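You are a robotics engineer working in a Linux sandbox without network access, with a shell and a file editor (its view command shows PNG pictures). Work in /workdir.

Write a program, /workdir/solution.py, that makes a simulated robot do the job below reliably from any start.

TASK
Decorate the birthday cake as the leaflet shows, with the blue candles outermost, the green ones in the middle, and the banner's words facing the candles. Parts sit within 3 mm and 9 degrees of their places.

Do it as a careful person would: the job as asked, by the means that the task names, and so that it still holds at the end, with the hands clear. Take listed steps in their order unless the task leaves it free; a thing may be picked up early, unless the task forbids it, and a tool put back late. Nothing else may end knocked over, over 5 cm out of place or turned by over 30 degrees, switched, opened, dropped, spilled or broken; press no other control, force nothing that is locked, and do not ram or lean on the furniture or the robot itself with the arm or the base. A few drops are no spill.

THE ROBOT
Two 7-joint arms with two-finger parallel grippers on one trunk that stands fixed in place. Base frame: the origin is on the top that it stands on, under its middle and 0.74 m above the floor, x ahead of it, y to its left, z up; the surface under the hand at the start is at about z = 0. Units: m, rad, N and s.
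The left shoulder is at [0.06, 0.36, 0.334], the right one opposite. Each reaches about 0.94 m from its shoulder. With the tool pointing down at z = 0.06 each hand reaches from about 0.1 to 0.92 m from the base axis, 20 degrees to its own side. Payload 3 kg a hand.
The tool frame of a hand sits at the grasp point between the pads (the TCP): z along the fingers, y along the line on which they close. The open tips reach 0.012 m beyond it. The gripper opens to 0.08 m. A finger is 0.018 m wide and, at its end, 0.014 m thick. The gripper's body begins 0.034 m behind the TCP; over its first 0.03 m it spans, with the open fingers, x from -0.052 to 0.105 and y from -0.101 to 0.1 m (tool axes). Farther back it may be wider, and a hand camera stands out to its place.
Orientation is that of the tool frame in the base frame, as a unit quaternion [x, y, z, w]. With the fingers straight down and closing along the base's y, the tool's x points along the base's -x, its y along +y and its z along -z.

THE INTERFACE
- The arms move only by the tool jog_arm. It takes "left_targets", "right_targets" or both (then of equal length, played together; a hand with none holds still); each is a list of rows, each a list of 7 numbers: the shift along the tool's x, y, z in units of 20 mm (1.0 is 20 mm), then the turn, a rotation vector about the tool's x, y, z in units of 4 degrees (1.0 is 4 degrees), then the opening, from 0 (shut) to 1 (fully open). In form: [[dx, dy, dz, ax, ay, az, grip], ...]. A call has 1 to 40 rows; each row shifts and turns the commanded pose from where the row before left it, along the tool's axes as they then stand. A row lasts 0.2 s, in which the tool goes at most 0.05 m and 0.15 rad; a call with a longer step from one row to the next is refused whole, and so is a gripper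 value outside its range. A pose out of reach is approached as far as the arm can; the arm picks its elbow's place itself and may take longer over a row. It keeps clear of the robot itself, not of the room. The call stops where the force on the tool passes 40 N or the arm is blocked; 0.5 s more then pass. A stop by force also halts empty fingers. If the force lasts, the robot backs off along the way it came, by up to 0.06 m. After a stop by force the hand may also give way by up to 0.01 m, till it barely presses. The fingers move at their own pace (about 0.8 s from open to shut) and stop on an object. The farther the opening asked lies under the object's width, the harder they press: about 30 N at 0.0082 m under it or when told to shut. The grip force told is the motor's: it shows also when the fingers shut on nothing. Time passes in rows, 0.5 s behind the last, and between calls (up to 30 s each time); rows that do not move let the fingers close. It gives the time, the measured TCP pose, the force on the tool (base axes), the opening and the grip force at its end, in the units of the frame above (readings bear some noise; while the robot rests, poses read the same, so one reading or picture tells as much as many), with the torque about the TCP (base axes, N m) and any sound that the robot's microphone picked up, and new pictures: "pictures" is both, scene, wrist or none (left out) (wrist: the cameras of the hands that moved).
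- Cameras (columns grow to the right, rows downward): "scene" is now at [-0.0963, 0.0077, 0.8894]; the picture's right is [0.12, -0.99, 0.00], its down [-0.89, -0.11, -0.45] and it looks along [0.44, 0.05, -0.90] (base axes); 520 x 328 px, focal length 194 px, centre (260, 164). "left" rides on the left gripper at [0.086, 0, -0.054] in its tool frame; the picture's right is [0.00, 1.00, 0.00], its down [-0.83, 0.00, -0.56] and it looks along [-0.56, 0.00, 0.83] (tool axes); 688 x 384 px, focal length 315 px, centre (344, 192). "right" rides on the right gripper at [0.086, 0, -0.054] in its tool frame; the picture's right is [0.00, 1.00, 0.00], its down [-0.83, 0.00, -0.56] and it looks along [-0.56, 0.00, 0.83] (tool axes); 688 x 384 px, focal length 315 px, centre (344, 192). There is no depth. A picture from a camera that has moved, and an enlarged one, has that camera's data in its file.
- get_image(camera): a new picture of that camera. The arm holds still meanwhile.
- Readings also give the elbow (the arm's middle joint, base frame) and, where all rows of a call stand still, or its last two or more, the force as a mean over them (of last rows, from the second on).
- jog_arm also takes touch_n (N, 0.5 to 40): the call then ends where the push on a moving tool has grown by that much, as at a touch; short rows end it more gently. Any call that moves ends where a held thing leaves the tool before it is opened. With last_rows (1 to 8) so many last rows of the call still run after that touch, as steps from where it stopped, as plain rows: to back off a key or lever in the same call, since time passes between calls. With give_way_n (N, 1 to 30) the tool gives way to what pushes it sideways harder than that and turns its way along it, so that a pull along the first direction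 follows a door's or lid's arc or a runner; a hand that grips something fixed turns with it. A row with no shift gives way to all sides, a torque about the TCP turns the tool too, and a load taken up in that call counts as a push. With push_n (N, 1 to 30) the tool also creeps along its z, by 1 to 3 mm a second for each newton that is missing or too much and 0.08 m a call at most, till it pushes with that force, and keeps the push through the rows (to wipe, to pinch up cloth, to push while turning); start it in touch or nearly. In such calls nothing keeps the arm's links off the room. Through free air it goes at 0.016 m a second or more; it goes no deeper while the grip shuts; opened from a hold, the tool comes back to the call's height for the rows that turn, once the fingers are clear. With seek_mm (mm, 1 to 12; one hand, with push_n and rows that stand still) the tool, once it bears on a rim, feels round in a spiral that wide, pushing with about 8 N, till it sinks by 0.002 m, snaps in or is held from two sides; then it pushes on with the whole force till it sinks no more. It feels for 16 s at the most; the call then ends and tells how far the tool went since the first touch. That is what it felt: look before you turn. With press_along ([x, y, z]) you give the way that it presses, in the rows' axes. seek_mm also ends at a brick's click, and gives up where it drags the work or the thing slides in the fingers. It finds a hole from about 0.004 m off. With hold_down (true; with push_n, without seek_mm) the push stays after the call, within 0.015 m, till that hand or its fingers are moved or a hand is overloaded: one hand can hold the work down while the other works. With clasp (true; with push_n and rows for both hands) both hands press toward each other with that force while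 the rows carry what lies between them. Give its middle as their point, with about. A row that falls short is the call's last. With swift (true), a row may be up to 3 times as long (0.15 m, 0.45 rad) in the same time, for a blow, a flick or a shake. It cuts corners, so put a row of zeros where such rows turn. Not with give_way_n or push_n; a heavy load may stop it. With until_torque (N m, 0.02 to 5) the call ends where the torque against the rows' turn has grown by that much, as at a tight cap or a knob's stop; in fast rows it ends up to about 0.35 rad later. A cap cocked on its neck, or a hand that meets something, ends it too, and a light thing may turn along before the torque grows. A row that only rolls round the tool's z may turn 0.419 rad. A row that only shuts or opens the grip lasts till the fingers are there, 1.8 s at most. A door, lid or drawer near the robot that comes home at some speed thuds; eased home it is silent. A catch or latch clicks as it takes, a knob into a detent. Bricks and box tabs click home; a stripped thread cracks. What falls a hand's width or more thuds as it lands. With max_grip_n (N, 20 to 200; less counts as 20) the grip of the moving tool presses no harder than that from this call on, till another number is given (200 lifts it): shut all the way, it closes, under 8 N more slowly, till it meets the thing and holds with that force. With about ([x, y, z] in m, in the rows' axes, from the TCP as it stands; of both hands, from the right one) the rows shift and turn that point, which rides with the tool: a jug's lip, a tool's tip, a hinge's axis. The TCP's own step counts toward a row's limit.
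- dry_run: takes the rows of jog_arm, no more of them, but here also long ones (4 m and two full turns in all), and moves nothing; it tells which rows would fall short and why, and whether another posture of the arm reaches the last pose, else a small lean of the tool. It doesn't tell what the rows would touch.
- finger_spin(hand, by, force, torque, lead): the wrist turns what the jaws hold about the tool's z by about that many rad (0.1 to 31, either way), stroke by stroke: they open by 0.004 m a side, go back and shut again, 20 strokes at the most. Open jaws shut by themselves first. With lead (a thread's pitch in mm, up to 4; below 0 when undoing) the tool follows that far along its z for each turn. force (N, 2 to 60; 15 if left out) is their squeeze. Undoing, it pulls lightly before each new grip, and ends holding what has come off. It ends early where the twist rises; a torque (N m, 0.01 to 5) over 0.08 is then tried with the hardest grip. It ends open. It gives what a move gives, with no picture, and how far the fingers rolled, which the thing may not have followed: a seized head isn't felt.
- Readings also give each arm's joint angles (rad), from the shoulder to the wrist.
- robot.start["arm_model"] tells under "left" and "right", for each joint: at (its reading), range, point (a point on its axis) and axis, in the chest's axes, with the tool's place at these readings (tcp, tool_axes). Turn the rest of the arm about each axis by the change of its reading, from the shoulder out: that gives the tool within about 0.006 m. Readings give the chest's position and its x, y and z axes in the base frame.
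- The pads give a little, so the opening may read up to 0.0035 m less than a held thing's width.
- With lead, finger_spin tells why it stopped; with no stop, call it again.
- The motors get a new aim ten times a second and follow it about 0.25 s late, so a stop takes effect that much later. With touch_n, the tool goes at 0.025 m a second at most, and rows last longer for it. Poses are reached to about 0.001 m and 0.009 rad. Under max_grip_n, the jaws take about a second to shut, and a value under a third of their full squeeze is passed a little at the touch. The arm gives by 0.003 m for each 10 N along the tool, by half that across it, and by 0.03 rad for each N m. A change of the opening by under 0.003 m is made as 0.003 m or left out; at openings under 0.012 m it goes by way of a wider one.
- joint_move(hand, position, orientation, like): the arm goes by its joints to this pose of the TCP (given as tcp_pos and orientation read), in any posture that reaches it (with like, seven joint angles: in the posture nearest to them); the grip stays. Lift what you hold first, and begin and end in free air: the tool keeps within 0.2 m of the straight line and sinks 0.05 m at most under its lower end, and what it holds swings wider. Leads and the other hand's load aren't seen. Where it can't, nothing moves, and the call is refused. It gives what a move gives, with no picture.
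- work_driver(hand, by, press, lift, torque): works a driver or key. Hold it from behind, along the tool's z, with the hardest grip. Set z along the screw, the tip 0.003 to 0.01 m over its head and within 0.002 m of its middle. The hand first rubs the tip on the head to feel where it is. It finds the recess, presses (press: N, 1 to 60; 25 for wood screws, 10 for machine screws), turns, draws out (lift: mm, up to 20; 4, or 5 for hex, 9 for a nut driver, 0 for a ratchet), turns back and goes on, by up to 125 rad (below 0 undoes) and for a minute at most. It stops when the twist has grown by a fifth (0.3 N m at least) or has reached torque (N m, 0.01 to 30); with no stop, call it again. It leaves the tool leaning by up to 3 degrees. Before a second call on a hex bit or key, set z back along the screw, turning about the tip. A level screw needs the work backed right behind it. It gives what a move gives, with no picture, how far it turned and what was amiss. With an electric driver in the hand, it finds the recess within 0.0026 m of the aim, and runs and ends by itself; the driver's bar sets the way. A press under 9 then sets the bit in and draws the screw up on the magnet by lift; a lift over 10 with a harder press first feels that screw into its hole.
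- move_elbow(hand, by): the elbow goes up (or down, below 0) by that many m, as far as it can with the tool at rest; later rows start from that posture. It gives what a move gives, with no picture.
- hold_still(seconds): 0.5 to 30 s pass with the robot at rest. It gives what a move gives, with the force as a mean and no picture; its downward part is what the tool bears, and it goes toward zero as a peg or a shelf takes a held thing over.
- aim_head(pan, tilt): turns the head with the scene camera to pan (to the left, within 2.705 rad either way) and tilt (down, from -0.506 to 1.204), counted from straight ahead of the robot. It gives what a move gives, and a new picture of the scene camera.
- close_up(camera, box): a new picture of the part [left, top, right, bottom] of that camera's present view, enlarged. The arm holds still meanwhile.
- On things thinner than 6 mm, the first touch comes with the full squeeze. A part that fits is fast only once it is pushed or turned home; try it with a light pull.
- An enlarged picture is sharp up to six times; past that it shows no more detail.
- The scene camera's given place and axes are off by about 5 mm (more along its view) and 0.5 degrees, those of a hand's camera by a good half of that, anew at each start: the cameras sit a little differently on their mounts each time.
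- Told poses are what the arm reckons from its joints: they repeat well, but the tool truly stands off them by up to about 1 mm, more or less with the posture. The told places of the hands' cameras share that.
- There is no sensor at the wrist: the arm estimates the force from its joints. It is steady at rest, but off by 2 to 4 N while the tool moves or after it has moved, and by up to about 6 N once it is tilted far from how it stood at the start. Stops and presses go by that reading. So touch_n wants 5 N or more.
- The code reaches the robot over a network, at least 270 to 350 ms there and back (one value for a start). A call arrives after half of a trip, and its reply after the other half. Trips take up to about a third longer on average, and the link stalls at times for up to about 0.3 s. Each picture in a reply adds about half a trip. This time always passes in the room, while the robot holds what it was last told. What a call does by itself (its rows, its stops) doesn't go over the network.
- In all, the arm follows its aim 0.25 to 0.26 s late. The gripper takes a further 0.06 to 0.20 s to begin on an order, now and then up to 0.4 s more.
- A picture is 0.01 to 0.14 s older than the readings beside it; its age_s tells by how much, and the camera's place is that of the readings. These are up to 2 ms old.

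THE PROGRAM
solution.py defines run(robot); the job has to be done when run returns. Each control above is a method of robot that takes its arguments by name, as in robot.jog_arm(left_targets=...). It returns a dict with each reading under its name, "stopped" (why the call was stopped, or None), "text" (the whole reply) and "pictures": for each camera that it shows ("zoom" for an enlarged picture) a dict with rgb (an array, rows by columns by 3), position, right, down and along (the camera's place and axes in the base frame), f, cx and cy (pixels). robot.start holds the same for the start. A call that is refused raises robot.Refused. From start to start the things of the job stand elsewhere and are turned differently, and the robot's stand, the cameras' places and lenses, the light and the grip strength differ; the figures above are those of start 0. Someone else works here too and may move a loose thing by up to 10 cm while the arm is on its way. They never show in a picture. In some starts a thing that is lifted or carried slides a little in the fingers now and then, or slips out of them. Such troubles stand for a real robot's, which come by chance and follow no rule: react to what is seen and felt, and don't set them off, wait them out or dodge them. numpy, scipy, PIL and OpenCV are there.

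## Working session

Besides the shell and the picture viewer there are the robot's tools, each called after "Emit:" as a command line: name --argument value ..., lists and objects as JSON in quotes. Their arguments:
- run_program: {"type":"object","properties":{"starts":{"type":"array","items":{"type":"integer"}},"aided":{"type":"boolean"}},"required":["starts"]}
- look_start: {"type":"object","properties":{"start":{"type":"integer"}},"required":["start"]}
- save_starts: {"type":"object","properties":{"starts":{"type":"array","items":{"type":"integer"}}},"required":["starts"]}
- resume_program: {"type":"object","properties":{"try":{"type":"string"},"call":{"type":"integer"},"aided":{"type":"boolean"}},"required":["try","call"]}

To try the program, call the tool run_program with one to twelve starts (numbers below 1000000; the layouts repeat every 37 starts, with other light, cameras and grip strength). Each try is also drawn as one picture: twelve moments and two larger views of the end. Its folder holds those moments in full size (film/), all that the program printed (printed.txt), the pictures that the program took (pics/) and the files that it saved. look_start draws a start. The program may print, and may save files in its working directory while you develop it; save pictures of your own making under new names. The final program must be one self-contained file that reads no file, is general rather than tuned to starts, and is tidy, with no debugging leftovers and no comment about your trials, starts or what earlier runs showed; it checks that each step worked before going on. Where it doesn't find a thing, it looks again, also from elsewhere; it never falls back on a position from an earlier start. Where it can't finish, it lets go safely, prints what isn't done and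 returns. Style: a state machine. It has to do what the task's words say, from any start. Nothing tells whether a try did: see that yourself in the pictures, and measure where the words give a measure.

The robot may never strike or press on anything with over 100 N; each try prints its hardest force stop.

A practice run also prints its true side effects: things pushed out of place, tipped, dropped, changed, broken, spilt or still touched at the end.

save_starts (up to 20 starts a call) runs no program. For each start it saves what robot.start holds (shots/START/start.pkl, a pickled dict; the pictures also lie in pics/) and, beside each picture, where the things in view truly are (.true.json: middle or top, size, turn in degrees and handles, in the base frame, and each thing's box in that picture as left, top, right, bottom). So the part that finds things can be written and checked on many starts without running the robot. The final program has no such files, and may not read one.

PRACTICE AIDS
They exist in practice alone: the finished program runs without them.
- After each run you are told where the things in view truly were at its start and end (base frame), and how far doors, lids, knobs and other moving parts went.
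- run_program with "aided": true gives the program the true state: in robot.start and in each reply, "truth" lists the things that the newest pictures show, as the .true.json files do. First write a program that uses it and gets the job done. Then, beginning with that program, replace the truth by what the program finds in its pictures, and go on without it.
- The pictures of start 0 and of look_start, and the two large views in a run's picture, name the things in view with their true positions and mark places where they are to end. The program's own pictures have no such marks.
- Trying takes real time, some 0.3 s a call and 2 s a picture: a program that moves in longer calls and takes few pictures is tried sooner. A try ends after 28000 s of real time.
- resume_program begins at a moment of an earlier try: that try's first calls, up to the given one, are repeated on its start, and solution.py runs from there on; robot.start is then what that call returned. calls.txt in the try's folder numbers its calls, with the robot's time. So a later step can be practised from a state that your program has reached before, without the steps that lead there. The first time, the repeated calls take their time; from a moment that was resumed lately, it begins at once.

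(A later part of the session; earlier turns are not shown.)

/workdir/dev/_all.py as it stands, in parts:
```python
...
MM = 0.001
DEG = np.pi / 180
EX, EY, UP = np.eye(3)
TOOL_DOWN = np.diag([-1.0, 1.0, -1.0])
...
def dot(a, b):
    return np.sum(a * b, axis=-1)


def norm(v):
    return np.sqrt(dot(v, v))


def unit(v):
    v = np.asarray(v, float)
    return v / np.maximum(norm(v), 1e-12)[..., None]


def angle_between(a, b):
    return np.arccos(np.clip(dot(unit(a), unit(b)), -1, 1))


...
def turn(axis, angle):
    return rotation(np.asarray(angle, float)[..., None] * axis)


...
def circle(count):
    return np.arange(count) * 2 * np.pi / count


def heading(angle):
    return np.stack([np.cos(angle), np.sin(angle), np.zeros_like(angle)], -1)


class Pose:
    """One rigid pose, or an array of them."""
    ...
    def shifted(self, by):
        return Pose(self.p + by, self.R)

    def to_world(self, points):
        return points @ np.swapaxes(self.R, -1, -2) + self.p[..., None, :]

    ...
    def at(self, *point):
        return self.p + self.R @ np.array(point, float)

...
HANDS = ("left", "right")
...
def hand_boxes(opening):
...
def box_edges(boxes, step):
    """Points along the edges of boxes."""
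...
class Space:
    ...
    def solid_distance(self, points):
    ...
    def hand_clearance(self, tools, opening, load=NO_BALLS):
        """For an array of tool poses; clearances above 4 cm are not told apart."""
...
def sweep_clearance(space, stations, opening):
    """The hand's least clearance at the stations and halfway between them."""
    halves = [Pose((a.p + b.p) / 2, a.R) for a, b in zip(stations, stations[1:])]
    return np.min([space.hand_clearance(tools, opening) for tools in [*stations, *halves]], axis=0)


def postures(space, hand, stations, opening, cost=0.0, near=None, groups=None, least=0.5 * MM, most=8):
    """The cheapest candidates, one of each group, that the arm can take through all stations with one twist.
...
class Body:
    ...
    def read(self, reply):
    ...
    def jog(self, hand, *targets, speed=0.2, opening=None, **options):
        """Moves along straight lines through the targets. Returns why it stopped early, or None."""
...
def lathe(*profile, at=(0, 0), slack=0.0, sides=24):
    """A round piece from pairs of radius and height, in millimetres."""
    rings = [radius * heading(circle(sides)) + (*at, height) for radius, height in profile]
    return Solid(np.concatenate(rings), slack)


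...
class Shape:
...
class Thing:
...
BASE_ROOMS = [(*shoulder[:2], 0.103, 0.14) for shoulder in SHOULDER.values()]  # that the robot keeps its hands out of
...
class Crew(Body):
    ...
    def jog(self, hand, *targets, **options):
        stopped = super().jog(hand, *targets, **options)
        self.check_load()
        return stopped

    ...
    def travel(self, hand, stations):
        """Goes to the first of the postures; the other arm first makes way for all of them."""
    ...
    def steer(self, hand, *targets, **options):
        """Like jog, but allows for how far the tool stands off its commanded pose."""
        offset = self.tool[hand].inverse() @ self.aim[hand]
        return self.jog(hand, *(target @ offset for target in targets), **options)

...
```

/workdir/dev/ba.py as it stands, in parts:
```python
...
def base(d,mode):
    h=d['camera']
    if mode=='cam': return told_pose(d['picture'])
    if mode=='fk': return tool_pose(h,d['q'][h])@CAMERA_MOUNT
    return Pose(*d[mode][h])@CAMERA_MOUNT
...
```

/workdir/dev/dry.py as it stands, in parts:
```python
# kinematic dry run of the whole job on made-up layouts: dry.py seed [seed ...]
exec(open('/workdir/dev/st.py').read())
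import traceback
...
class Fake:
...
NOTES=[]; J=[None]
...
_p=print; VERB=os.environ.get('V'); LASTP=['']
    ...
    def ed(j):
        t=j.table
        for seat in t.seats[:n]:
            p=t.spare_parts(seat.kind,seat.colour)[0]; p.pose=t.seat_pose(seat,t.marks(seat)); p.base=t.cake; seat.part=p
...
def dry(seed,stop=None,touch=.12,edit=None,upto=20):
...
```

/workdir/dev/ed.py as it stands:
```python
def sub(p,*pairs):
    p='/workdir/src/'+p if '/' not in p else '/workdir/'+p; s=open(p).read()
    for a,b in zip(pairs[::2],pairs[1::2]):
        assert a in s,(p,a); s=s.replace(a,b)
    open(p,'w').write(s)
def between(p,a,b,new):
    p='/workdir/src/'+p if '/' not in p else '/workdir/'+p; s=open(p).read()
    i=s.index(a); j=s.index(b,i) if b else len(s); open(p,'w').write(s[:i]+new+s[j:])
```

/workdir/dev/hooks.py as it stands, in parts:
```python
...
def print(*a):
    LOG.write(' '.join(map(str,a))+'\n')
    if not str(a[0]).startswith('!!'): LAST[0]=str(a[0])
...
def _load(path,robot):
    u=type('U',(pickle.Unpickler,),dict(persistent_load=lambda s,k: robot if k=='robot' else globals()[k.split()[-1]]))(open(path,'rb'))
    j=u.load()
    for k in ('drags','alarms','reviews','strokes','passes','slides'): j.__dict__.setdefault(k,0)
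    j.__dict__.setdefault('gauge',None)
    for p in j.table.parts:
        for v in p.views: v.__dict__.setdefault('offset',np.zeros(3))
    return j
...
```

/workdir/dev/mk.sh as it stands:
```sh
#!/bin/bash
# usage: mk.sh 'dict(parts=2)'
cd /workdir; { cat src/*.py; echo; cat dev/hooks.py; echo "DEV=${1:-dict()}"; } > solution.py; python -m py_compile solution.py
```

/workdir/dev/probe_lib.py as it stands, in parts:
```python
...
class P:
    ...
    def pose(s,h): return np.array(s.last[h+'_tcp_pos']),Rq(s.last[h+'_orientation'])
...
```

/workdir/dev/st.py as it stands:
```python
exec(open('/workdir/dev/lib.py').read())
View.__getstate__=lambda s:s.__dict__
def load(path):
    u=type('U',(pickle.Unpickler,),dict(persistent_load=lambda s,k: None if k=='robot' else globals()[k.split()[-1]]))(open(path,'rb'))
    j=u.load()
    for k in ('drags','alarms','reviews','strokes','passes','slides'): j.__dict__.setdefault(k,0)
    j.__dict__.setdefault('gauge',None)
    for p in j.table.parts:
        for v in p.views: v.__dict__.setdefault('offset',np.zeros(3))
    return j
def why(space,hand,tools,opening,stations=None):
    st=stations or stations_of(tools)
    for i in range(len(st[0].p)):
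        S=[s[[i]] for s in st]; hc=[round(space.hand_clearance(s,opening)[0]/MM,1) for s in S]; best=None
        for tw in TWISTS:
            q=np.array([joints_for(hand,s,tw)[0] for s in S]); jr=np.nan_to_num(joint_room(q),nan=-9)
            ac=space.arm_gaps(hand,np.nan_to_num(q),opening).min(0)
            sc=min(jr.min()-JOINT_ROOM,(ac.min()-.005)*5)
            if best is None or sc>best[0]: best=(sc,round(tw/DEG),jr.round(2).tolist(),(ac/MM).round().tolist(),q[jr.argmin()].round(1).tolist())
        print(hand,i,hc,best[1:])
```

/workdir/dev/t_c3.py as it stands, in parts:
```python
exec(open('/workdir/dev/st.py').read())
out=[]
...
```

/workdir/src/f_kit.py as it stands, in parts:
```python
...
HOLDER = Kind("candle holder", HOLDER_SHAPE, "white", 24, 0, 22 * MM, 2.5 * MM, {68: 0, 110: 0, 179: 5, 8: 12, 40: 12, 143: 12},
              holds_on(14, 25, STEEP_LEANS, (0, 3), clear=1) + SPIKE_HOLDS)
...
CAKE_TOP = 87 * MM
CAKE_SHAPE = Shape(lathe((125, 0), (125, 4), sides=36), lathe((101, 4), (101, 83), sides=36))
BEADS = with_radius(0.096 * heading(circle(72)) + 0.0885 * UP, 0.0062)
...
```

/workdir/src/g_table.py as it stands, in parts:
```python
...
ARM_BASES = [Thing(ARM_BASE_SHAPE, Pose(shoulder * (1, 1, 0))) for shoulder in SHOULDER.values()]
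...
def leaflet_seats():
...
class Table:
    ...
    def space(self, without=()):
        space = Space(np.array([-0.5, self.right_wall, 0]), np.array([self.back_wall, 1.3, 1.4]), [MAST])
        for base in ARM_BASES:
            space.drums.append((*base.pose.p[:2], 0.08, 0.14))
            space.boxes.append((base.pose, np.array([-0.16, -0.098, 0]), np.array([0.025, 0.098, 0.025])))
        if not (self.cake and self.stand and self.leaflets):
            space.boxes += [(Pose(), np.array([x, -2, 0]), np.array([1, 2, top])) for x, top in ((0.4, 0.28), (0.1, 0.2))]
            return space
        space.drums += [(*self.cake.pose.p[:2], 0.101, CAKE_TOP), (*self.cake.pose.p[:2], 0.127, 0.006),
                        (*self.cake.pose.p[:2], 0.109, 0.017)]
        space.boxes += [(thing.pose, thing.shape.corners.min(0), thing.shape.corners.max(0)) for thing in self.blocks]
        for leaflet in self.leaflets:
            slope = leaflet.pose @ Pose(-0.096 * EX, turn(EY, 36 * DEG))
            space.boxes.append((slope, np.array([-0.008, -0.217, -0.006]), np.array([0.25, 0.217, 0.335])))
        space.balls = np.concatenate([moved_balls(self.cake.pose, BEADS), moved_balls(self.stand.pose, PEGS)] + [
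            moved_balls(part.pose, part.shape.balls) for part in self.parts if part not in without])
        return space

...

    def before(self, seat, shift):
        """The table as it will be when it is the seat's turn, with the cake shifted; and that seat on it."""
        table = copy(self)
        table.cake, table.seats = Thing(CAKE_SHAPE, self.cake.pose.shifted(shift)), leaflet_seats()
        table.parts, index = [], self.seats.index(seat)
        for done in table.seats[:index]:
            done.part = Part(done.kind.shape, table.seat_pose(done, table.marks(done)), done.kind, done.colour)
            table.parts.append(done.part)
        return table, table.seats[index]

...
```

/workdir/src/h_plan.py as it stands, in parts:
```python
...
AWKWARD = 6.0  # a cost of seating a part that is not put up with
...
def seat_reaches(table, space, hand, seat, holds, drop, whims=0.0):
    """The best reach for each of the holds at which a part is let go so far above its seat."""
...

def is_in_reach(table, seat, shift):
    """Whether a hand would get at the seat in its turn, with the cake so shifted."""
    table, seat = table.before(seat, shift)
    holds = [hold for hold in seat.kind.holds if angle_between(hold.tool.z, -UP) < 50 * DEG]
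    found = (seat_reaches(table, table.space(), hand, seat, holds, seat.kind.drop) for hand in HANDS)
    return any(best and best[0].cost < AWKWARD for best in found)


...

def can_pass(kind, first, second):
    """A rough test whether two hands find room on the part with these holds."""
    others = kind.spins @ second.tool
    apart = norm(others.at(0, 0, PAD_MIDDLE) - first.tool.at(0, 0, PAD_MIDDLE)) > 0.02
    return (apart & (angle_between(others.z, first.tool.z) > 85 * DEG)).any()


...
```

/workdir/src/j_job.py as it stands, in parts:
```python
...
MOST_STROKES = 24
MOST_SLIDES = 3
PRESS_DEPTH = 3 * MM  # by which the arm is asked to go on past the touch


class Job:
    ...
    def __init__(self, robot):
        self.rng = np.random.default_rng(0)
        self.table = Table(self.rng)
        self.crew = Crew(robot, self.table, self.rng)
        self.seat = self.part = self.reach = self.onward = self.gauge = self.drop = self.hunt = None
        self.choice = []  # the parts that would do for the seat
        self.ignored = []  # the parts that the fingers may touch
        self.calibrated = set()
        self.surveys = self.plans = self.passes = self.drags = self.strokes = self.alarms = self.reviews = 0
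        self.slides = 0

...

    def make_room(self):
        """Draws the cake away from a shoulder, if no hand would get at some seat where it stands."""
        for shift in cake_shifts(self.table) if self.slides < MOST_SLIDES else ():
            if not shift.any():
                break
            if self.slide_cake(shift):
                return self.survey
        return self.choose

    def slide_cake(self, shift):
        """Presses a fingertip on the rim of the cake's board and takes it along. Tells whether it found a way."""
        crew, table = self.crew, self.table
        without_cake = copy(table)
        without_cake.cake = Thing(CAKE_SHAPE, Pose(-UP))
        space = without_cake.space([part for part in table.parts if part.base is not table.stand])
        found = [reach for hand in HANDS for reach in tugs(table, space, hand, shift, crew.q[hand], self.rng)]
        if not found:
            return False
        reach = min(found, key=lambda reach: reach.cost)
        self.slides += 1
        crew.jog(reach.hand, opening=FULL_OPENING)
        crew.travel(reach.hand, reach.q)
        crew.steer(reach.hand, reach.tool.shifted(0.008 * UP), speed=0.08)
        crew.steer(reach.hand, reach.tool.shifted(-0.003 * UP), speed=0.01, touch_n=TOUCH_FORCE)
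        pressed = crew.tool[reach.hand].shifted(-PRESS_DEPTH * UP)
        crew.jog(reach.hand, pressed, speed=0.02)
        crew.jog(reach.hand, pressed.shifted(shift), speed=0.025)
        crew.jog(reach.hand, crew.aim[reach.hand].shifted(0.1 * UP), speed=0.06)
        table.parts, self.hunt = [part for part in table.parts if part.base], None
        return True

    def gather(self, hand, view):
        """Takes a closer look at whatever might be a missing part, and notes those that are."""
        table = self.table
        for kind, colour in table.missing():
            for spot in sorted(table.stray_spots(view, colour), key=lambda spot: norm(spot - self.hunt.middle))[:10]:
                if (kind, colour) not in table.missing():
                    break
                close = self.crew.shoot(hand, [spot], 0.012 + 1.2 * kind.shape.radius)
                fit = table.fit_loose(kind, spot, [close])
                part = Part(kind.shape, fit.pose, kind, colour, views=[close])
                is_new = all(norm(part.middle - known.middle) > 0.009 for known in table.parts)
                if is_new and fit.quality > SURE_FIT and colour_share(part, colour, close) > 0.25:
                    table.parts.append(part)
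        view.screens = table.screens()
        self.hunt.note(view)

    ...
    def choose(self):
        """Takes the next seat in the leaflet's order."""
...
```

View /workdir/v/a.png

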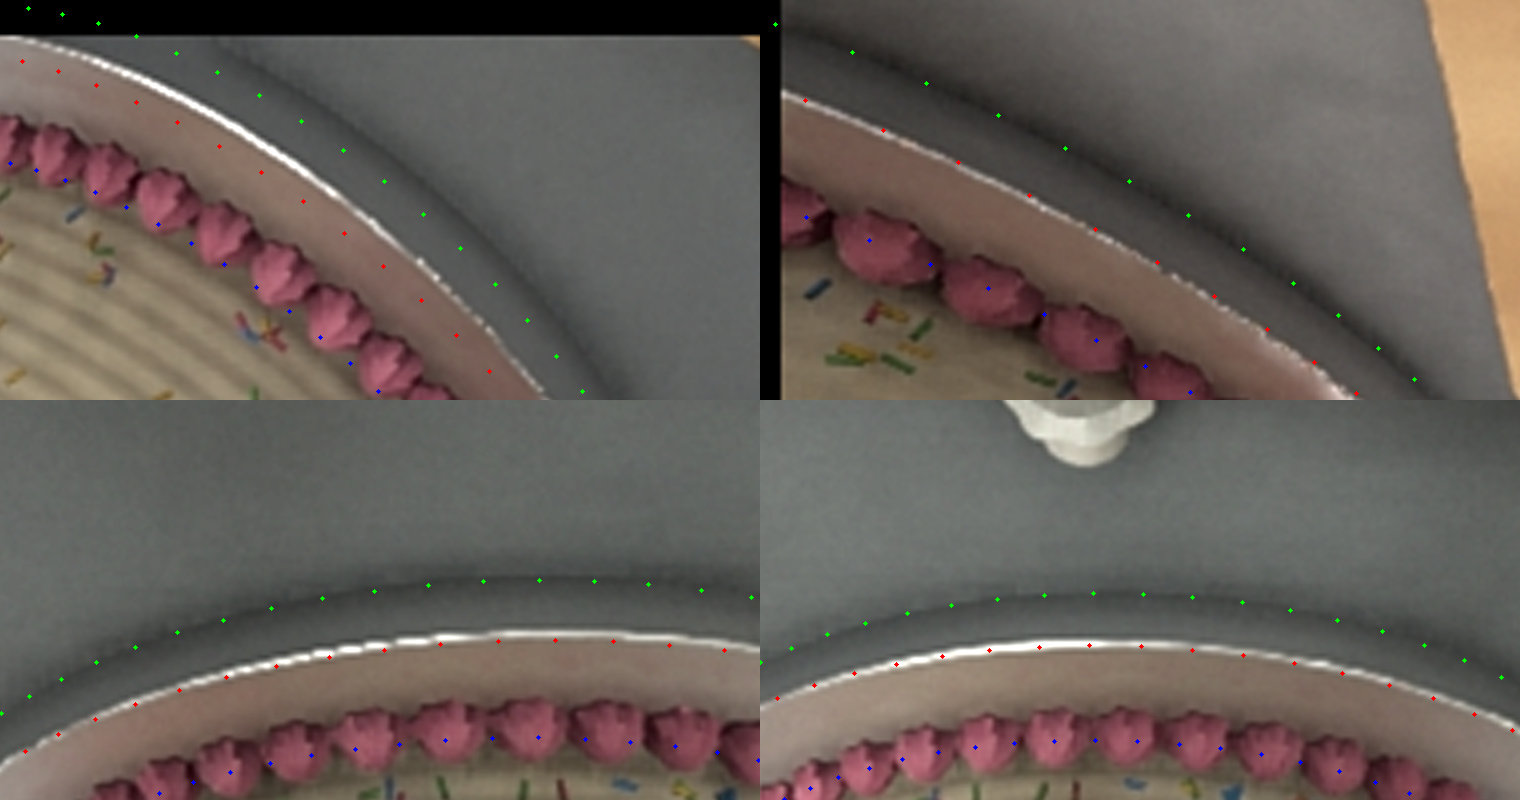

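```bash
cd /workdir; cat > /tmp/e.py <<'E'
exec(open('/workdir/dev/ed.py').read())
sub('f_kit.py','CAKE_SHAPE = Shape(lathe((125, 0), (125, 4), sides=36), lathe((101, 4), (101, 83), sides=36))',
 'CAKE_SHAPE = Shape(lathe((125, 0), (125, 12), sides=36), lathe((101, 12), (101, 83), sides=36))\nDRUM_RADIUS = 0.125  # of the board under it')
sub('g_table.py','''(*self.cake.pose.p[:2], 0.127, 0.006),
                        (*self.cake.pose.p[:2], 0.109, 0.017)]''','''(*self.cake.pose.p[:2], 0.111, 0.023),
                        (*self.cake.pose.p[:2], DRUM_RADIUS + MM, 0.013)]''')
between('h_plan.py','def is_in_reach(','def can_pass(','''def is_in_reach(table, seat):
    """Whether a hand will get at the seat when it is its turn."""
    table, seat = table.before(seat)
    holds = [hold for hold in seat.kind.holds if angle_between(hold.tool.z, -UP) < 50 * DEG]
    found = (seat_reaches(table, table.space(), hand, seat, holds, seat.kind.drop) for hand in HANDS)
    return any(best and best[0].cost < AWKWARD for best in found)


def shove(table, space, hand, merit, near, rng, count=12000):
    """The best way to push the cake by the edge of its board: postures and tool poses, with a cost; or None.

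    The space is without the cake; merit tells how welcome shifts are.
    """
    centre = table.cake.pose.p
    bearing, skew, lean, roll, aslant = rng.uniform(-1, 1, (5, count)) * [[np.pi], [1.2], [0.75], [0.4], [0.35]]
    outward, way = heading(bearing), -heading(bearing + aslant)
    axes = turn(UP, bearing + skew + np.pi * rng.integers(2, size=count)) @ turn(EY, lean) @ turn(EX, roll) @ TOOL_DOWN
    tips = Pose(R=axes).to_world(box_edges(hand_boxes(0.0)[[0, 1, 3, 4]], 0.02))
    lowest = tips[..., 2].min(1, keepdims=True)
    front = np.where(tips[..., 2] < lowest + 9 * MM, dot(tips, outward[:, None]), 1).min(1, keepdims=True)
    tools = Pose(centre + (DRUM_RADIUS - front) * outward + (2.5 * MM - lowest) * UP, axes)
    lengths = rng.uniform(0.025, 0.06, (count, 1))
    shifts = lengths * unit(0.3 * way + 0.7 * dot(way, outward)[:, None] * outward)
    gains = merit(shifts)
    live = np.nonzero(gains > 0.4 * gains.max(initial=0))[0]
    whole = table.space()
    soft = replace(whole, low=whole.low - 4 * MM * UP, drums=whole.drums[:-1])
    gaps = soft.hand_clearance(tools[live], 0.0)
    rims = (centre + shifts[live])[:, None] + DRUM_RADIUS * heading(circle(36)) + 0.01 * UP
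    free = (gaps > 6 * MM) & (space.solid_distance(rims).min(1) > 0.008)
    cost = np.full(count, np.inf)
    cost[live[free]] = -100 * gains[live[free]]
    start, end = tools.shifted(0.008 * outward), tools.shifted(lengths * way)
    back = end.shifted(0.012 * outward)
    stations = [start.shifted((0.02 * outward + 0.1 * UP)), start, end, back, back.shifted(0.02 * outward + 0.1 * UP)]
    for posture in postures(space, hand, stations, 0.0, cost, near, least=2 * MM, most=1):
        return posture.cost, hand, posture.q, [station[posture.index] for station in stations], shifts[posture.index]
    return None


''')
sub('g_table.py','''    def before(self, seat, shift):
        """The table as it will be when it is the seat's turn, with the cake shifted; and that seat on it."""
        table = copy(self)
        table.cake, table.seats = Thing(CAKE_SHAPE, self.cake.pose.shifted(shift)), leaflet_seats()
        table.parts, index = [], self.seats.index(seat)
''','''    def before(self, seat):
        """The table as it will be when it is the seat's turn, and that seat on it."""
        table, index = copy(self), self.seats.index(seat)
        table.seats, table.parts = leaflet_seats(), []
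''')
between('j_job.py','    def make_room(self):','    def gather(','''    def make_room(self):
        """Pushes the cake away from a shoulder, if no hand would get at some seat where it stands."""
        table = self.table
        seats = [seat for seat in table.seats if seat.kind is HOLDER and not seat.part]
        cramped = [seat for seat in seats if self.shoves < MOST_SHOVES and not is_in_reach(table, seat)]
        if cramped:
            spot = table.cake.pose.at(*MM * np.mean([seat.spot for seat in cramped], axis=0), 0)
            away = min((spot - base.pose.p for base in ARM_BASES), key=norm)
            if self.push_cake(lambda shifts: norm(away + shifts) - norm(away)):
                return self.survey
        return self.choose

    def push_cake(self, merit):
        """Pushes at the edge of the cake's board with shut fingers. Tells whether it found a way to."""
        crew, table = self.crew, self.table
        without_cake = copy(table)
        without_cake.cake = Thing(CAKE_SHAPE, Pose(-UP))
        space = without_cake.space([part for part in table.parts if part.base is not table.stand])
        space = replace(space, drums=space.drums + BASE_ROOMS)
        found = [shove(table, space, hand, merit, crew.q[hand], self.rng) for hand in HANDS]
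        if not any(found):
            return False
        _, hand, stations, (_, start, end, *way_out), shift = min(filter(None, found))
        print("push", hand, shift / MM, start.p / MM, start.z.round(2).tolist())
        self.shoves += 1
        crew.jog(hand, opening=0.0)
        crew.travel(hand, stations)
        crew.steer(hand, start.shifted(0.015 * UP), speed=0.08)
        crew.steer(hand, start, speed=0.02)
        for share in (0.3, 0.5, 1):
            crew.jog(hand, crew.aim[hand].shifted(share * (end.p - crew.aim[hand].p)), speed=0.012)
        crew.steer(hand, *way_out, speed=0.06)
        table.parts, self.hunt = [part for part in table.parts if part.base], None
        return True

''')
sub('j_job.py','MOST_SLIDES = 3\nPRESS_DEPTH = 3 * MM  # by which the arm is asked to go on past the touch\n','MOST_SHOVES = 4\n','self.slides = 0','self.shoves = 0')
sub('dev/hooks.py',"'slides')","'shoves')")
sub('dev/st.py',"'slides')","'shoves')")
E
python /tmp/e.py; cat > dev/t_tug.py <<'E'
exec(open('/workdir/dev/dry.py').read().split("if __name__")[0])
_sh=shove
def shove(t,*a):
    r=_sh(t,*a); _p('  shove',a[1],r and (round(r[0],1),(r[4]/MM).round().tolist(),r[3][1].z.round(2).tolist(),r[3][1].y.round(2).tolist())); 
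    if r: C.append(r)
    return r
for r in sys.argv[1:]:
    j=J[0]=load(sorted(glob.glob(f'runs/{r}/states/*choose.pkl'))[0]); t=j.table; t0=time.time(); j.crew.refused=[]; j.crew.robot=Fake(); j._moves=0; j._state='push'; j._w=.0007; j.part=t.parts[0]; j.ignored=[]
    while True:
        C=[]; s=j.make_room(); _p(r,s.__name__,round(time.time()-t0),NOTES); NOTES.clear()
        if s==j.choose: _p([is_in_reach(t,x) for x in t.seats[8:14]]); break
        t.cake.pose=t.cake.pose.shifted(min(C)[4]); _p(t.cake.pose.p)
E
export OMP_NUM_THREADS=1; (timeout 550 python dev/t_tug.py 018_start41 > /tmp/o1 2>&1 & timeout 550 python dev/t_tug.py 018_start49 > /tmp/o2 2>&1; wait); cat /tmp/o1 /tmp/o2 | sed 's/np.float64//g' | cut -c1-220
```

```text
  shove left None
  shove right None
018_start41 choose 14 []
[False, False, True, True, True, True]
  shove left None
  shove right None
018_start49 choose 14 []
[False, False, True, True, True, True]
```

```bash
cd /workdir; cat > dev/t_tug5.py <<'E'
exec(open('/workdir/dev/st.py').read())
src=open('src/h_plan.py').read(); src=src[src.index('def shove('):src.index('def can_pass')].replace('0.4 * gains.max','0.1 * gains.max').replace('    for posture in postures(','    globals().update(L=dict(locals()))\n    for posture in postures(')
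exec(src)
for r in sys.argv[1:]:
    j=load(sorted(glob.glob(f'runs/{r}/states/*choose.pkl'))[0]); t=j.table
    w=copy(t); w.cake=Thing(CAKE_SHAPE,Pose(-UP)); sp=w.space([p for p in t.parts if p.base is not t.stand]); sp=replace(sp,drums=sp.drums+BASE_ROOMS)
    away=t.cake.pose.at(-.06,-.034,0)-ARM_BASES[1].pose.p
    for h in HANDS:
        x=shove(t,sp,h,lambda s:norm(away+s)-norm(away),j.crew.q[h],j.rng,30000); print(r,h,x and (x[0],x[4]))
        live=L['live']; b=np.round(L['bearing']/DEG/10).astype(int)%36*10; ok=live[L['free']]
        hc=sweep_clearance(sp,[s[ok] for s in L['stations']],0.0)
        if h=='left':
          for B in sorted(set(b[live])): print(B,(b[live]==B).sum(),(L['gaps'][b[live]==B]>.006).sum(),(b[ok]==B).sum(),(hc[b[ok]==B]>.002).sum(),end=' | ')
          print()
          for i in ok[hc>.002][np.argsort(-L['gains'][ok[hc>.002]])][:6]:
            print(b[i],round(L['gains'][i]/MM),L['tools'].z[i].round(2),L['tools'].x[i].round(2)); why(sp,h,None,0.0,[s[[i]] for s in L['stations']])
E
export OMP_NUM_THREADS=1; timeout 550 python dev/t_tug5.py 018_start41 018_start49 2>&1 | sed 's/np.float64//g' | cut -c1-420
```

```text
018_start41 left None
110 113 2 0 0 | 120 615 16 3 1 | 130 796 21 14 0 | 140 792 24 20 7 | 150 859 10 10 2 | 160 863 4 4 0 | 170 870 0 0 0 | 180 790 0 0 0 | 190 846 0 0 0 | 200 853 0 0 0 | 210 822 0 0 0 | 220 856 0 0 0 | 230 839 0 0 0 | 240 809 0 0 0 | 250 867 0 0 0 | 260 796 0 0 0 | 270 843 0 0 0 | 280 832 0 0 0 | 290 636 0 0 0 | 300 192 0 0 0 | 310 2 0 0 0 | 
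150 36 [ 0.34 -0.55 -0.77] [ 0.41 -0.65  0.64]
left 0 [(8.6), (2.5), (2.5), (2.5), (20.5)] (-80, [0.57, 0.21, 0.21, 0.2, 0.69], [-34.0, -16.0, 8.0, 2.0, 17.0], [0.0, 1.5, 1.2, 2.3, -2.5, 1.2, -1.5])
140 35 [ 0.62 -0.3  -0.72] [ 0.48 -0.58  0.66]
left 0 [(15.6), (2.5), (2.5), (2.5), (16.8)] (-40, [0.66, 0.81, 0.9, 0.87, 0.72], [-65.0, -45.0, 15.0, 3.0, -17.0], [0.9, 0.4, 0.7, 2.4, -1.6, 0.9, -1.0])
140 33 [ 0.33 -0.51 -0.79] [ 0.68 -0.45  0.58]
left 0 [(26.7), (2.5), (2.5), (2.5), (40.0)] (-80, [0.55, 0.44, 0.5, 0.48, 0.67], [-15.0, 1.0, 51.0, 45.0, 36.0], [0.1, 1.2, 1.1, 2.4, -2.4, 1.1, -1.0])
140 32 [ 0.41 -0.38 -0.83] [ 0.14 -0.88  0.46]
left 0 [(18.1), (2.5), (2.5), (2.5), (40.0)] (-100, [0.38, 0.08, 0.06, 0.06, 0.38], [-26.0, -7.0, 10.0, 8.0, 24.0], [-0.0, 1.7, 1.3, 2.3, -2.4, 1.4, -2.1])
140 31 [ 0.4  -0.44 -0.8 ] [ 0.71 -0.41  0.58]
left 0 [(28.8), (2.5), (2.5), (2.5), (15.2)] (-80, [0.6, 0.57, 0.54, 0.54, 0.69], [-36.0, -16.0, 30.0, 26.0, 12.0], [0.2, 1.2, 1.1, 2.2, -2.3, 1.0, -1.0])
150 27 [ 0.35 -0.47 -0.81] [ 0.41 -0.7   0.58]
left 0 [(15.3), (2.5), (2.5), (2.5), (19.7)] (-100, [0.32, -0.12, -0.09, -0.1, 0.34], [-36.0, -17.0, -17.0, -19.0, -1.0], [0.0, 1.8, 1.3, 2.4, -2.6, 1.5, -1.7])
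018_start41 right ((-0.42080306918356364), array([ 0.0328, -0.0468, -0.    ]))
018_start49 left None
120 51 1 1 0 | 130 422 6 6 0 | 140 808 21 21 0 | 150 832 23 23 0 | 160 813 25 25 1 | 170 832 6 6 0 | 180 816 0 0 0 | 190 840 0 0 0 | 200 806 0 0 0 | 210 848 0 0 0 | 220 842 0 0 0 | 230 829 0 0 0 | 240 869 0 0 0 | 250 794 0 0 0 | 260 852 0 0 0 | 270 842 0 0 0 | 280 872 0 0 0 | 290 821 0 0 0 | 300 669 0 0 0 | 310 193 1 1 1 | 320 2 0 0 0 | 
160 37 [ 0.49 -0.23 -0.84] [ 0.42 -0.78  0.46]
left 0 [(11.7), (2.5), (2.5), (2.5), (31.6)] (-80, [0.67, 0.68, 0.66, 0.67, 0.68], [-46.0, -28.0, 25.0, 13.0, -6.0], [0.3, 1.1, 1.1, 2.2, -2.0, 1.2, -1.5])
310 6 [-0.67  0.08 -0.74] [-0.7   0.28  0.66]
left 0 [(20.4), (2.5), (2.5), (2.5), (40.0)] (-100, [-1.0, -1.0, 0.15, 0.11, -1.0], [91.0, 91.0, 88.0, 81.0, 91.0], [nan, nan, nan, nan, nan, nan, nan])
018_start49 right ((0.6459950190493704), array([-0.0339,  0.0458, -0.    ]))
```

```bash
cd /workdir; sed -i 's/0.4 \* gains.max/0.1 * gains.max/; s/def shove(table, space, hand, merit, near, rng, count=12000)/def shove(table, space, hand, merit, near, rng, count=40000)/' src/h_plan.py
dev/mk.sh 'dict(troubles=2,before={"make_room":lambda j:(j.push_cake(lambda s:s[:,0]+.02),j.crew.shoot("left"),j.crew.shoot("right"),_stop(j))})'
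```

```text
(no output)
```

Emit:
run_program --starts '[41,49,39,42]' --aided true

```text
start 41: the program ran to its end; ended at 115 s after 40 calls; force stops 1, the hardest at 40 N; side effects: none; picture: runs/020_start41/film.png
truly, at the start (base frame, m): birthday cake middle [0.261, -0.261, 0.047], turned 0.0 degrees; sugar rose middle [0.489, -0.146, 0.021], turned 14.0 degrees; sugar rose middle [0.406, -0.099, 0.02], turned -21.0 degrees; sugar rose middle [0.501, -0.237, 0.021], turned 34.0 degrees; candle holder middle [0.333, -0.08, 0.012], turned -7.0 degrees; candle holder middle [0.399, -0.365, 0.008], turned -136.0 degrees; candle holder middle [0.312, 0.217, 0.012], turned 170.0 degrees; candle holder middle [0.514, 0.117, 0.013], turned 97.0 degrees; blue candle middle [0.26, -0.539, 0.043], turned -96.0 degrees; green candle middle [0.267, -0.479, 0.043], turned -96.0 degrees; yellow candle middle [0.254, -0.599, 0.043], turned -96.0 degrees; striped banner post middle [0.356, -0.473, 0.081], turned -96.0 degrees; striped banner post middle [0.339, -0.623, 0.081], turned -96.0 degrees; birthday banner middle [0.306, -0.544, 0.038], turned -96.0 degrees; gold star middle [0.353, -0.521, 0.048], turned -96.0 degrees; gold star middle [0.347, -0.577, 0.048], turned -96.0 degrees
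truly, at the end (base frame, m): birthday cake middle [0.276, -0.273, 0.046], turned 4.0 degrees; sugar rose middle [0.489, -0.146, 0.021], turned 14.0 degrees; sugar rose middle [0.406, -0.099, 0.02], turned -21.0 degrees; sugar rose middle [0.501, -0.237, 0.021], turned 34.0 degrees; candle holder middle [0.333, -0.08, 0.012], turned -7.0 degrees; candle holder middle [0.214, -0.047, 0.013], turned 64.0 degrees; candle holder middle [0.312, 0.217, 0.012], turned 170.0 degrees; candle holder middle [0.09, 0.021, 0.013], turned 109.0 degrees; striped banner post middle [0.356, -0.473, 0.081], turned -96.0 degrees; gold star middle [0.353, -0.521, 0.048], turned -96.0 degrees; gold star middle [0.347, -0.577, 0.048], turned -96.0 degrees; rose stand middle [0.357, 0.055, 0.015], turned -90.0 degrees; candle stand middle [0.28, -0.541, 0.026], turned -96.0 degrees; candy cane middle [0.427, 0.311, 0.044], turned -90.0 degrees; candy cane middle [0.467, 0.311, 0.044], turned -90.0 degrees
Traceback (most recent call last):
  File "solution.py", line 2747, in run
    if name in DEV.get('before',{}): DEV['before'][name](job)
                                     ~~~~~~~~~~~~~~~~~~~^^^^^
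  File "solution.py", line 2760, in <lambda>
    DEV=dict(troubles=2,before={"make_room":lambda j:(j.push_cake(lambda s:s[:,0]+.02),j.crew.shoot("left"),j.crew.shoot("right"),_stop(j))})
                                                                                                                                  ~~~~~^^^
  File "solution.py", line 2759, in _stop
    def _stop(job): raise SystemError('stop')
                    ^^^^^^^^^^^^^^^^^^^^^^^^^
SystemError: stop

done 0 t=114 real=233 cpu=76 []

start 49: the program ran to its end; ended at 101 s after 38 calls; force stops 2, the hardest at 40 N; side effects: ck cake broken; ck cake is still touched; picture: runs/020_start49/film.png
truly, at the start (base frame, m): birthday cake middle [0.258, -0.209, 0.047], turned 7.0 degrees; sugar rose middle [0.416, 0.196, 0.02], turned 134.0 degrees; sugar rose middle [0.504, 0.049, 0.021], turned -3.0 degrees; sugar rose middle [0.121, 0.211, 0.021], turned 30.0 degrees; candle holder middle [0.401, -0.133, 0.013], turned -64.0 degrees; candle holder middle [0.452, -0.204, 0.008], turned -55.0 degrees; candle holder middle [0.501, -0.194, 0.008], turned -31.0 degrees; blue candle middle [0.266, -0.512, 0.043], turned -96.0 degrees; green candle middle [0.273, -0.452, 0.043], turned -96.0 degrees; yellow candle middle [0.259, -0.571, 0.043], turned -96.0 degrees; striped banner post middle [0.362, -0.445, 0.081], turned -96.0 degrees; striped banner post middle [0.345, -0.595, 0.081], turned -96.0 degrees; birthday banner middle [0.312, -0.517, 0.038], turned -96.0 degrees; gold star middle [0.359, -0.494, 0.048], turned -96.0 degrees; gold star middle [0.352, -0.549, 0.048], turned -96.0 degrees; cake leaflet middle [0.644, -0.273, 0.133], turned -90.0 degrees
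truly, at the end (base frame, m): birthday cake middle [0.272, -0.235, 0.03], turned 8.0 degrees; sugar rose middle [0.416, 0.196, 0.02], turned 134.0 degrees; sugar rose middle [0.504, 0.049, 0.021], turned -3.0 degrees; sugar rose middle [0.121, 0.211, 0.021], turned 30.0 degrees; candle holder middle [0.162, 0.018, 0.013], turned 65.0 degrees; candle holder middle [0.401, -0.133, 0.013], turned -64.0 degrees; candle holder middle [0.452, -0.204, 0.008], turned -55.0 degrees; candle holder middle [0.501, -0.194, 0.008], turned -31.0 degrees; candle holder middle [0.128, 0.109, 0.008], turned -105.0 degrees; candle holder middle [0.188, 0.055, 0.013], turned 142.0 degrees; birthday banner middle [0.312, -0.517, 0.038], turned -96.0 degrees; rose stand middle [0.357, 0.055, 0.015], turned -90.0 degrees; candle stand middle [0.286, -0.514, 0.026], turned -96.0 degrees; candy cane middle [0.427, 0.311, 0.044], turned -90.0 degrees; candy cane middle [0.467, 0.311, 0.044], turned -90.0 degrees; gingerbread fence middle [0.382, 0.343, 0.03], turned -90.0 degrees
Traceback (most recent call last):
  File "solution.py", line 2747, in run
    if name in DEV.get('before',{}): DEV['before'][name](job)
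                                     ~~~~~~~~~~~~~~~~~~~^^^^^
  File "solution.py", line 2760, in <lambda>
    DEV=dict(troubles=2,before={"make_room":lambda j:(j.push_cake(lambda s:s[:,0]+.02),j.crew.shoot("left"),j.crew.shoot("right"),_stop(j))})
                                                                                                                                  ~~~~~^^^
  File "solution.py", line 2759, in _stop
    def _stop(job): raise SystemError('stop')
                    ^^^^^^^^^^^^^^^^^^^^^^^^^
SystemError: stop

done 0 t=100 real=205 cpu=59 []

start 39: the program ran to its end; ended at 89 s after 30 calls; force stops 0; side effects: none; picture: runs/020_start39/film.png
truly, at the start (base frame, m): birthday cake middle [0.291, -0.04, 0.047], turned 176.0 degrees; sugar rose middle [0.625, 0.252, 0.02], turned 115.0 degrees; sugar rose middle [0.581, 0.367, 0.021], turned -29.0 degrees; sugar rose middle [0.187, 0.27, 0.02], turned 31.0 degrees; candle holder middle [0.5, 0.154, 0.008], turned 53.0 degrees; striped banner post middle [0.461, -0.276, 0.081], turned -112.0 degrees; striped banner post middle [0.405, -0.416, 0.081], turned -112.0 degrees; birthday banner middle [0.394, -0.331, 0.038], turned -112.0 degrees; gold star middle [0.445, -0.322, 0.048], turned -112.0 degrees; gold star middle [0.424, -0.374, 0.048], turned -112.0 degrees; cake leaflet middle [0.62, -0.048, 0.133], turned -87.0 degrees; candle stand middle [0.37, -0.321, 0.026], turned -112.0 degrees; rose stand middle [0.357, 0.255, 0.015], turned -90.0 degrees
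truly, at the end (base frame, m): birthday cake middle [0.291, -0.04, 0.047], turned 176.0 degrees; sugar rose middle [0.625, 0.252, 0.02], turned 115.0 degrees; sugar rose middle [0.581, 0.367, 0.021], turned -29.0 degrees; sugar rose middle [0.187, 0.27, 0.02], turned 31.0 degrees; candle holder middle [0.142, 0.153, 0.013], turned 52.0 degrees; candle holder middle [0.242, 0.386, 0.013], turned 0.0 degrees; candle holder middle [0.5, 0.154, 0.008], turned 53.0 degrees; candle holder middle [0.473, 0.356, 0.013], turned 51.0 degrees; candle holder middle [0.227, 0.258, 0.008], turned 120.0 degrees; candle holder middle [0.097, 0.099, 0.012], turned 58.0 degrees; blue candle middle [0.351, -0.314, 0.043], turned -112.0 degrees; yellow candle middle [0.332, -0.241, 0.043], turned -112.0 degrees; green candle middle [0.287, -0.352, 0.043], turned -112.0 degrees; green candle middle [0.374, -0.258, 0.043], turned -112.0 degrees; yellow candle middle [0.329, -0.369, 0.043], turned -112.0 degrees; blue candle middle [0.31, -0.297, 0.043], turned -112.0 degrees
call last):
  File "solution.py", line 2747, in run
    if name in DEV.get('before',{}): DEV['before'][name](job)
                                     ~~~~~~~~~~~~~~~~~~~^^^^^
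  File "solution.py", line 2760, in <lambda>
    DEV=dict(troubles=2,before={"make_room":lambda j:(j.push_cake(lambda s:s[:,0]+.02),j.crew.shoot("left"),j.crew.shoot("right"),_stop(j))})
                                                      ~~~~~~~~~~~^^^^^^^^^^^^^^^^^^^^^
  File "solution.py", line 2185, in push_cake
    crew.travel(hand, stations)
    ~~~~~~~~~~~^^^^^^^^^^^^^^^^
  File "solution.py", line 1930, in travel
    raise Trouble(f"the {hand} arm finds no way")
<run_path>.Trouble: the right arm finds no way

done 0 t=89 real=189 cpu=58 []

start 42: the program did not end by itself; ended at 46 s after 24 calls; force stops 0; side effects: none; picture: runs/020_start42/film.png
truly, at the start (base frame, m): birthday cake middle [0.306, -0.25, 0.047], turned 97.0 degrees; sugar rose middle [0.143, -0.036, 0.021], turned -73.0 degrees; sugar rose middle [0.563, 0.098, 0.021], turned 91.0 degrees; sugar rose middle [0.54, -0.084, 0.02], turned -28.0 degrees; candle holder middle [0.52, 0.188, 0.013], turned 46.0 degrees; candle holder middle [0.466, 0.164, 0.008], turned 8.0 degrees; striped banner post middle [0.329, -0.457, 0.081], turned -97.0 degrees; striped banner post middle [0.312, -0.607, 0.081], turned -97.0 degrees; birthday banner middle [0.278, -0.528, 0.038], turned -97.0 degrees; cake leaflet middle [0.593, -0.31, 0.133], turned -82.0 degrees; candle stand middle [0.253, -0.525, 0.026], turned -97.0 degrees; rose stand middle [0.357, 0.055, 0.015], turned -90.0 degrees
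truly, at the end (base frame, m): birthday cake middle [0.306, -0.25, 0.047], turned 97.0 degrees; sugar rose middle [0.143, -0.036, 0.021], turned -73.0 degrees; sugar rose middle [0.563, 0.098, 0.021], turned 91.0 degrees; sugar rose middle [0.54, -0.084, 0.02], turned -28.0 degrees; candle holder middle [0.367, -0.062, 0.013], turned 175.0 degrees; candle holder middle [0.52, 0.188, 0.013], turned 46.0 degrees; candle holder middle [0.316, -0.074, 0.008], turned -86.0 degrees; candle holder middle [0.199, -0.051, 0.013], turned 146.0 degrees; candle holder middle [0.466, 0.164, 0.008], turned 8.0 degrees; candle holder middle [0.35, 0.177, 0.013], turned -126.0 degrees; blue candle middle [0.233, -0.523, 0.043], turned -97.0 degrees; yellow candle middle [0.195, -0.458, 0.043], turned -97.0 degrees; green candle middle [0.181, -0.577, 0.043], turned -97.0 degrees; green candle middle [0.24, -0.463, 0.043], turned -97.0 degrees; yellow candle middle [0.226, -0.583, 0.043], turned -97.0 degrees; blue candle middle [0.188, -0.518, 0.043], turned -97.0 degrees
```

```bash
cd /workdir; for s in 41 49 39 42; do echo "== $s"; grep -A14 '^push' runs/020_start$s/log.txt | head -17 | cut -c1-150; done
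```

```text
== 41
push right [ 43.3 -35.7  -0. ] [ 133.  -173.4   17.9] [0.01, -0.71, -0.71]
    [30] jog right n=1 d=[0. 0. 0.] g=0.0 open=0.0 F=[ 0.8 -1.   0.2] 
    [31] move right [180.6 -76.5 149.9] dq=0.02 open=0.0 
    [32] move right [ 116.3 -162.4  117.9] dq=0.01 open=0.0 
    [33] jog right n=6 d=[-45.7 -30.   67.4] g=0.0 open=0.0 F=[ 2.2 -1.5  0.5] 
    [34] jog right n=4 d=[-10.5  -2.4  11.6] g=0.0 open=0.0 F=[ 2.6 -1.5  0.3] 
    MOVED [35] birthday cake [ 261. -261.   47.] 0.0 -> [ 262. -262.   46.] 0.0
    [35] jog right n=8 d=[13.6 -8.6 10.5] g=0.0 open=0.0 F=[-3.9  3.   0. ] 
    MOVED [36] birthday cake [ 262. -262.   46.] 0.0 -> [ 273. -269.   40.] 2.0
    [36] jog right n=10 d=[ 15.8 -10.   12.3] g=0.0 open=0.0 F=[-7.5  8.4  8.2] 
    MOVED [37] birthday cake [ 273. -269.   40.] 2.0 -> [ 277. -272.   39.] 3.0
    [37] jog right n=10 d=[ 15.8 -10.   12.3] g=0.0 open=0.0 F=[-1.3  0.2  6.4] stopped in row 5 (right hand): the force on the tool passed its limit 
    MOVED [38] birthday cake [ 277. -272.   39.] 3.0 -> [ 276. -273.   46.] 4.0
    [38] jog right n=10 d=[ 59.6  31.5 -68.1] g=0.0 open=0.0 F=[ 2.2 -1.7 -1.6] 
Traceback (most recent call last):
== 49
push right [ 26.1 -54.   -0. ] [194.6 -80.7  18.5] [0.4, -0.4, -0.82]
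    [28] jog right n=1 d=[0. 0. 0.] g=0.0 open=0.0 F=[ 1.4  1.7 -3. ] 
    [29] move right [ 342.3 -148.   179.1] dq=0.00 open=0.0 
    [30] move right [185.7 -62.8 118.5] dq=0.02 open=0.0 
    [31] jog right n=6 d=[-32.8  -5.9  80.7] g=0.0 open=0.0 F=[-0.9  0.8  1.6] 
    [32] jog right n=4 d=[-8.4 -3.  11.9] g=0.0 open=0.0 F=[ 0.2 -0.6  1.2] 
    MOVED [33] birthday cake [ 258. -209.   47.] 7.0 -> [ 261. -214.   39.] 7.0
    [33] jog right n=9 d=[12.1 12.3 11. ] g=0.0 open=0.0 F=[-5.3 13.6 10.3] 
    MOVED [34] birthday cake [ 261. -214.   39.] 7.0 -> [ 269. -229.   26.] 8.0
    [34] jog right n=10 d=[14.2 14.4 12.8] g=0.0 open=0.0 F=[-7.4 16.7 16.4] 
    MOVED [35] birthday cake [ 269. -229.   26.] 8.0 -> [ 272. -235.   28.] 8.0
    [35] jog right n=10 d=[14.2 14.4 12.8] g=0.0 open=5.1 F=[2.4 8.4 1. ] stopped in row 7 (right hand): the force on the tool passed its limit at 40 
    MOVED [36] birthday cake [ 272. -235.   28.] 8.0 -> [ 272. -235.   30.] 8.0
    [36] jog right n=10 d=[ 43.7  14.2 -83.4] g=0.0 open=0.0 F=[-0.4  0.1  0.6] stopped in row 2 (right hand): the force on the tool passed its limit 
Traceback (most recent call last):
== 39
push right [ 20.  -30.4  -0. ] [196.2  79.6  17.5] [-0.16, -0.68, -0.72]
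    [26] jog right n=1 d=[0. 0. 0.] g=0.0 open=0.0 F=[ 0.8  0.1 -0.7] 
    [27] move left [396.3 532.3 491.2] dq=0.00 open=80.0 
    [28] move left [388.4 571.9 481.4] dq=0.01 open=80.0 
    [29] move left [412.2 529.3 491.2] dq=0.01 open=80.0 
    [30] move right [ 382.7 -491.   520.9] dq=0.02 open=0.0 
Traceback (most recent call last):
  File "solution.py", line 2747, in run
    if name in DEV.get('before',{}): DEV['before'][name](job)
                                     ~~~~~~~~~~~~~~~~~~~^^^^^
  File "solution.py", line 2760, in <lambda>
    DEV=dict(troubles=2,before={"make_room":lambda j:(j.push_cake(lambda s:s[:,0]+.02),j.crew.shoot("left"),j.crew.shoot("right"),_stop(j))})
                                                      ~~~~~~~~~~~^^^^^^^^^^^^^^^^^^^^^
  File "solution.py", line 2185, in push_cake
    crew.travel(hand, stations)
== 42
```

```bash
cd /workdir; tail -3 runs/020_start42/printed.txt; tail -2 runs/020_start42/log.txt | cut -c1-200; ls runs/020_start49/film; python - <<'E'
import cv2,glob,numpy as np
ims=[]
for s in (41,49):
    fl=sorted(glob.glob(f'/workdir/runs/020_start{s}/film/*'))
    for f in fl[-3:]:
        a=cv2.imread(f); ims.append(cv2.resize(a[110:290,240:440],(500,450),interpolation=cv2.INTER_CUBIC))
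cv2.imwrite('/workdir/v/a.png',np.uint8(np.clip(np.vstack([np.hstack(ims[:3]),np.hstack(ims[3:])])*1.4,0,255)))
E
```

```text
  fit#13 fit_loose candle holder q=0.98 sup=[0.98] seen=[121] strain=0.9 d=[0. 0. 0.] rot=0.0 at=[522.8 187.2  12.9] tilt=109.7
== make_room call=24 t=17 real=104 cpu=30 pics=17 seat=None
00_0s.png
01_6s.png
02_12s.png
03_26s.png
04_32s.png
05_39s.png
06_46s.png
07_51s.png
08_82s.png
09_94s.png
10_99s.png
11_101s.png
```

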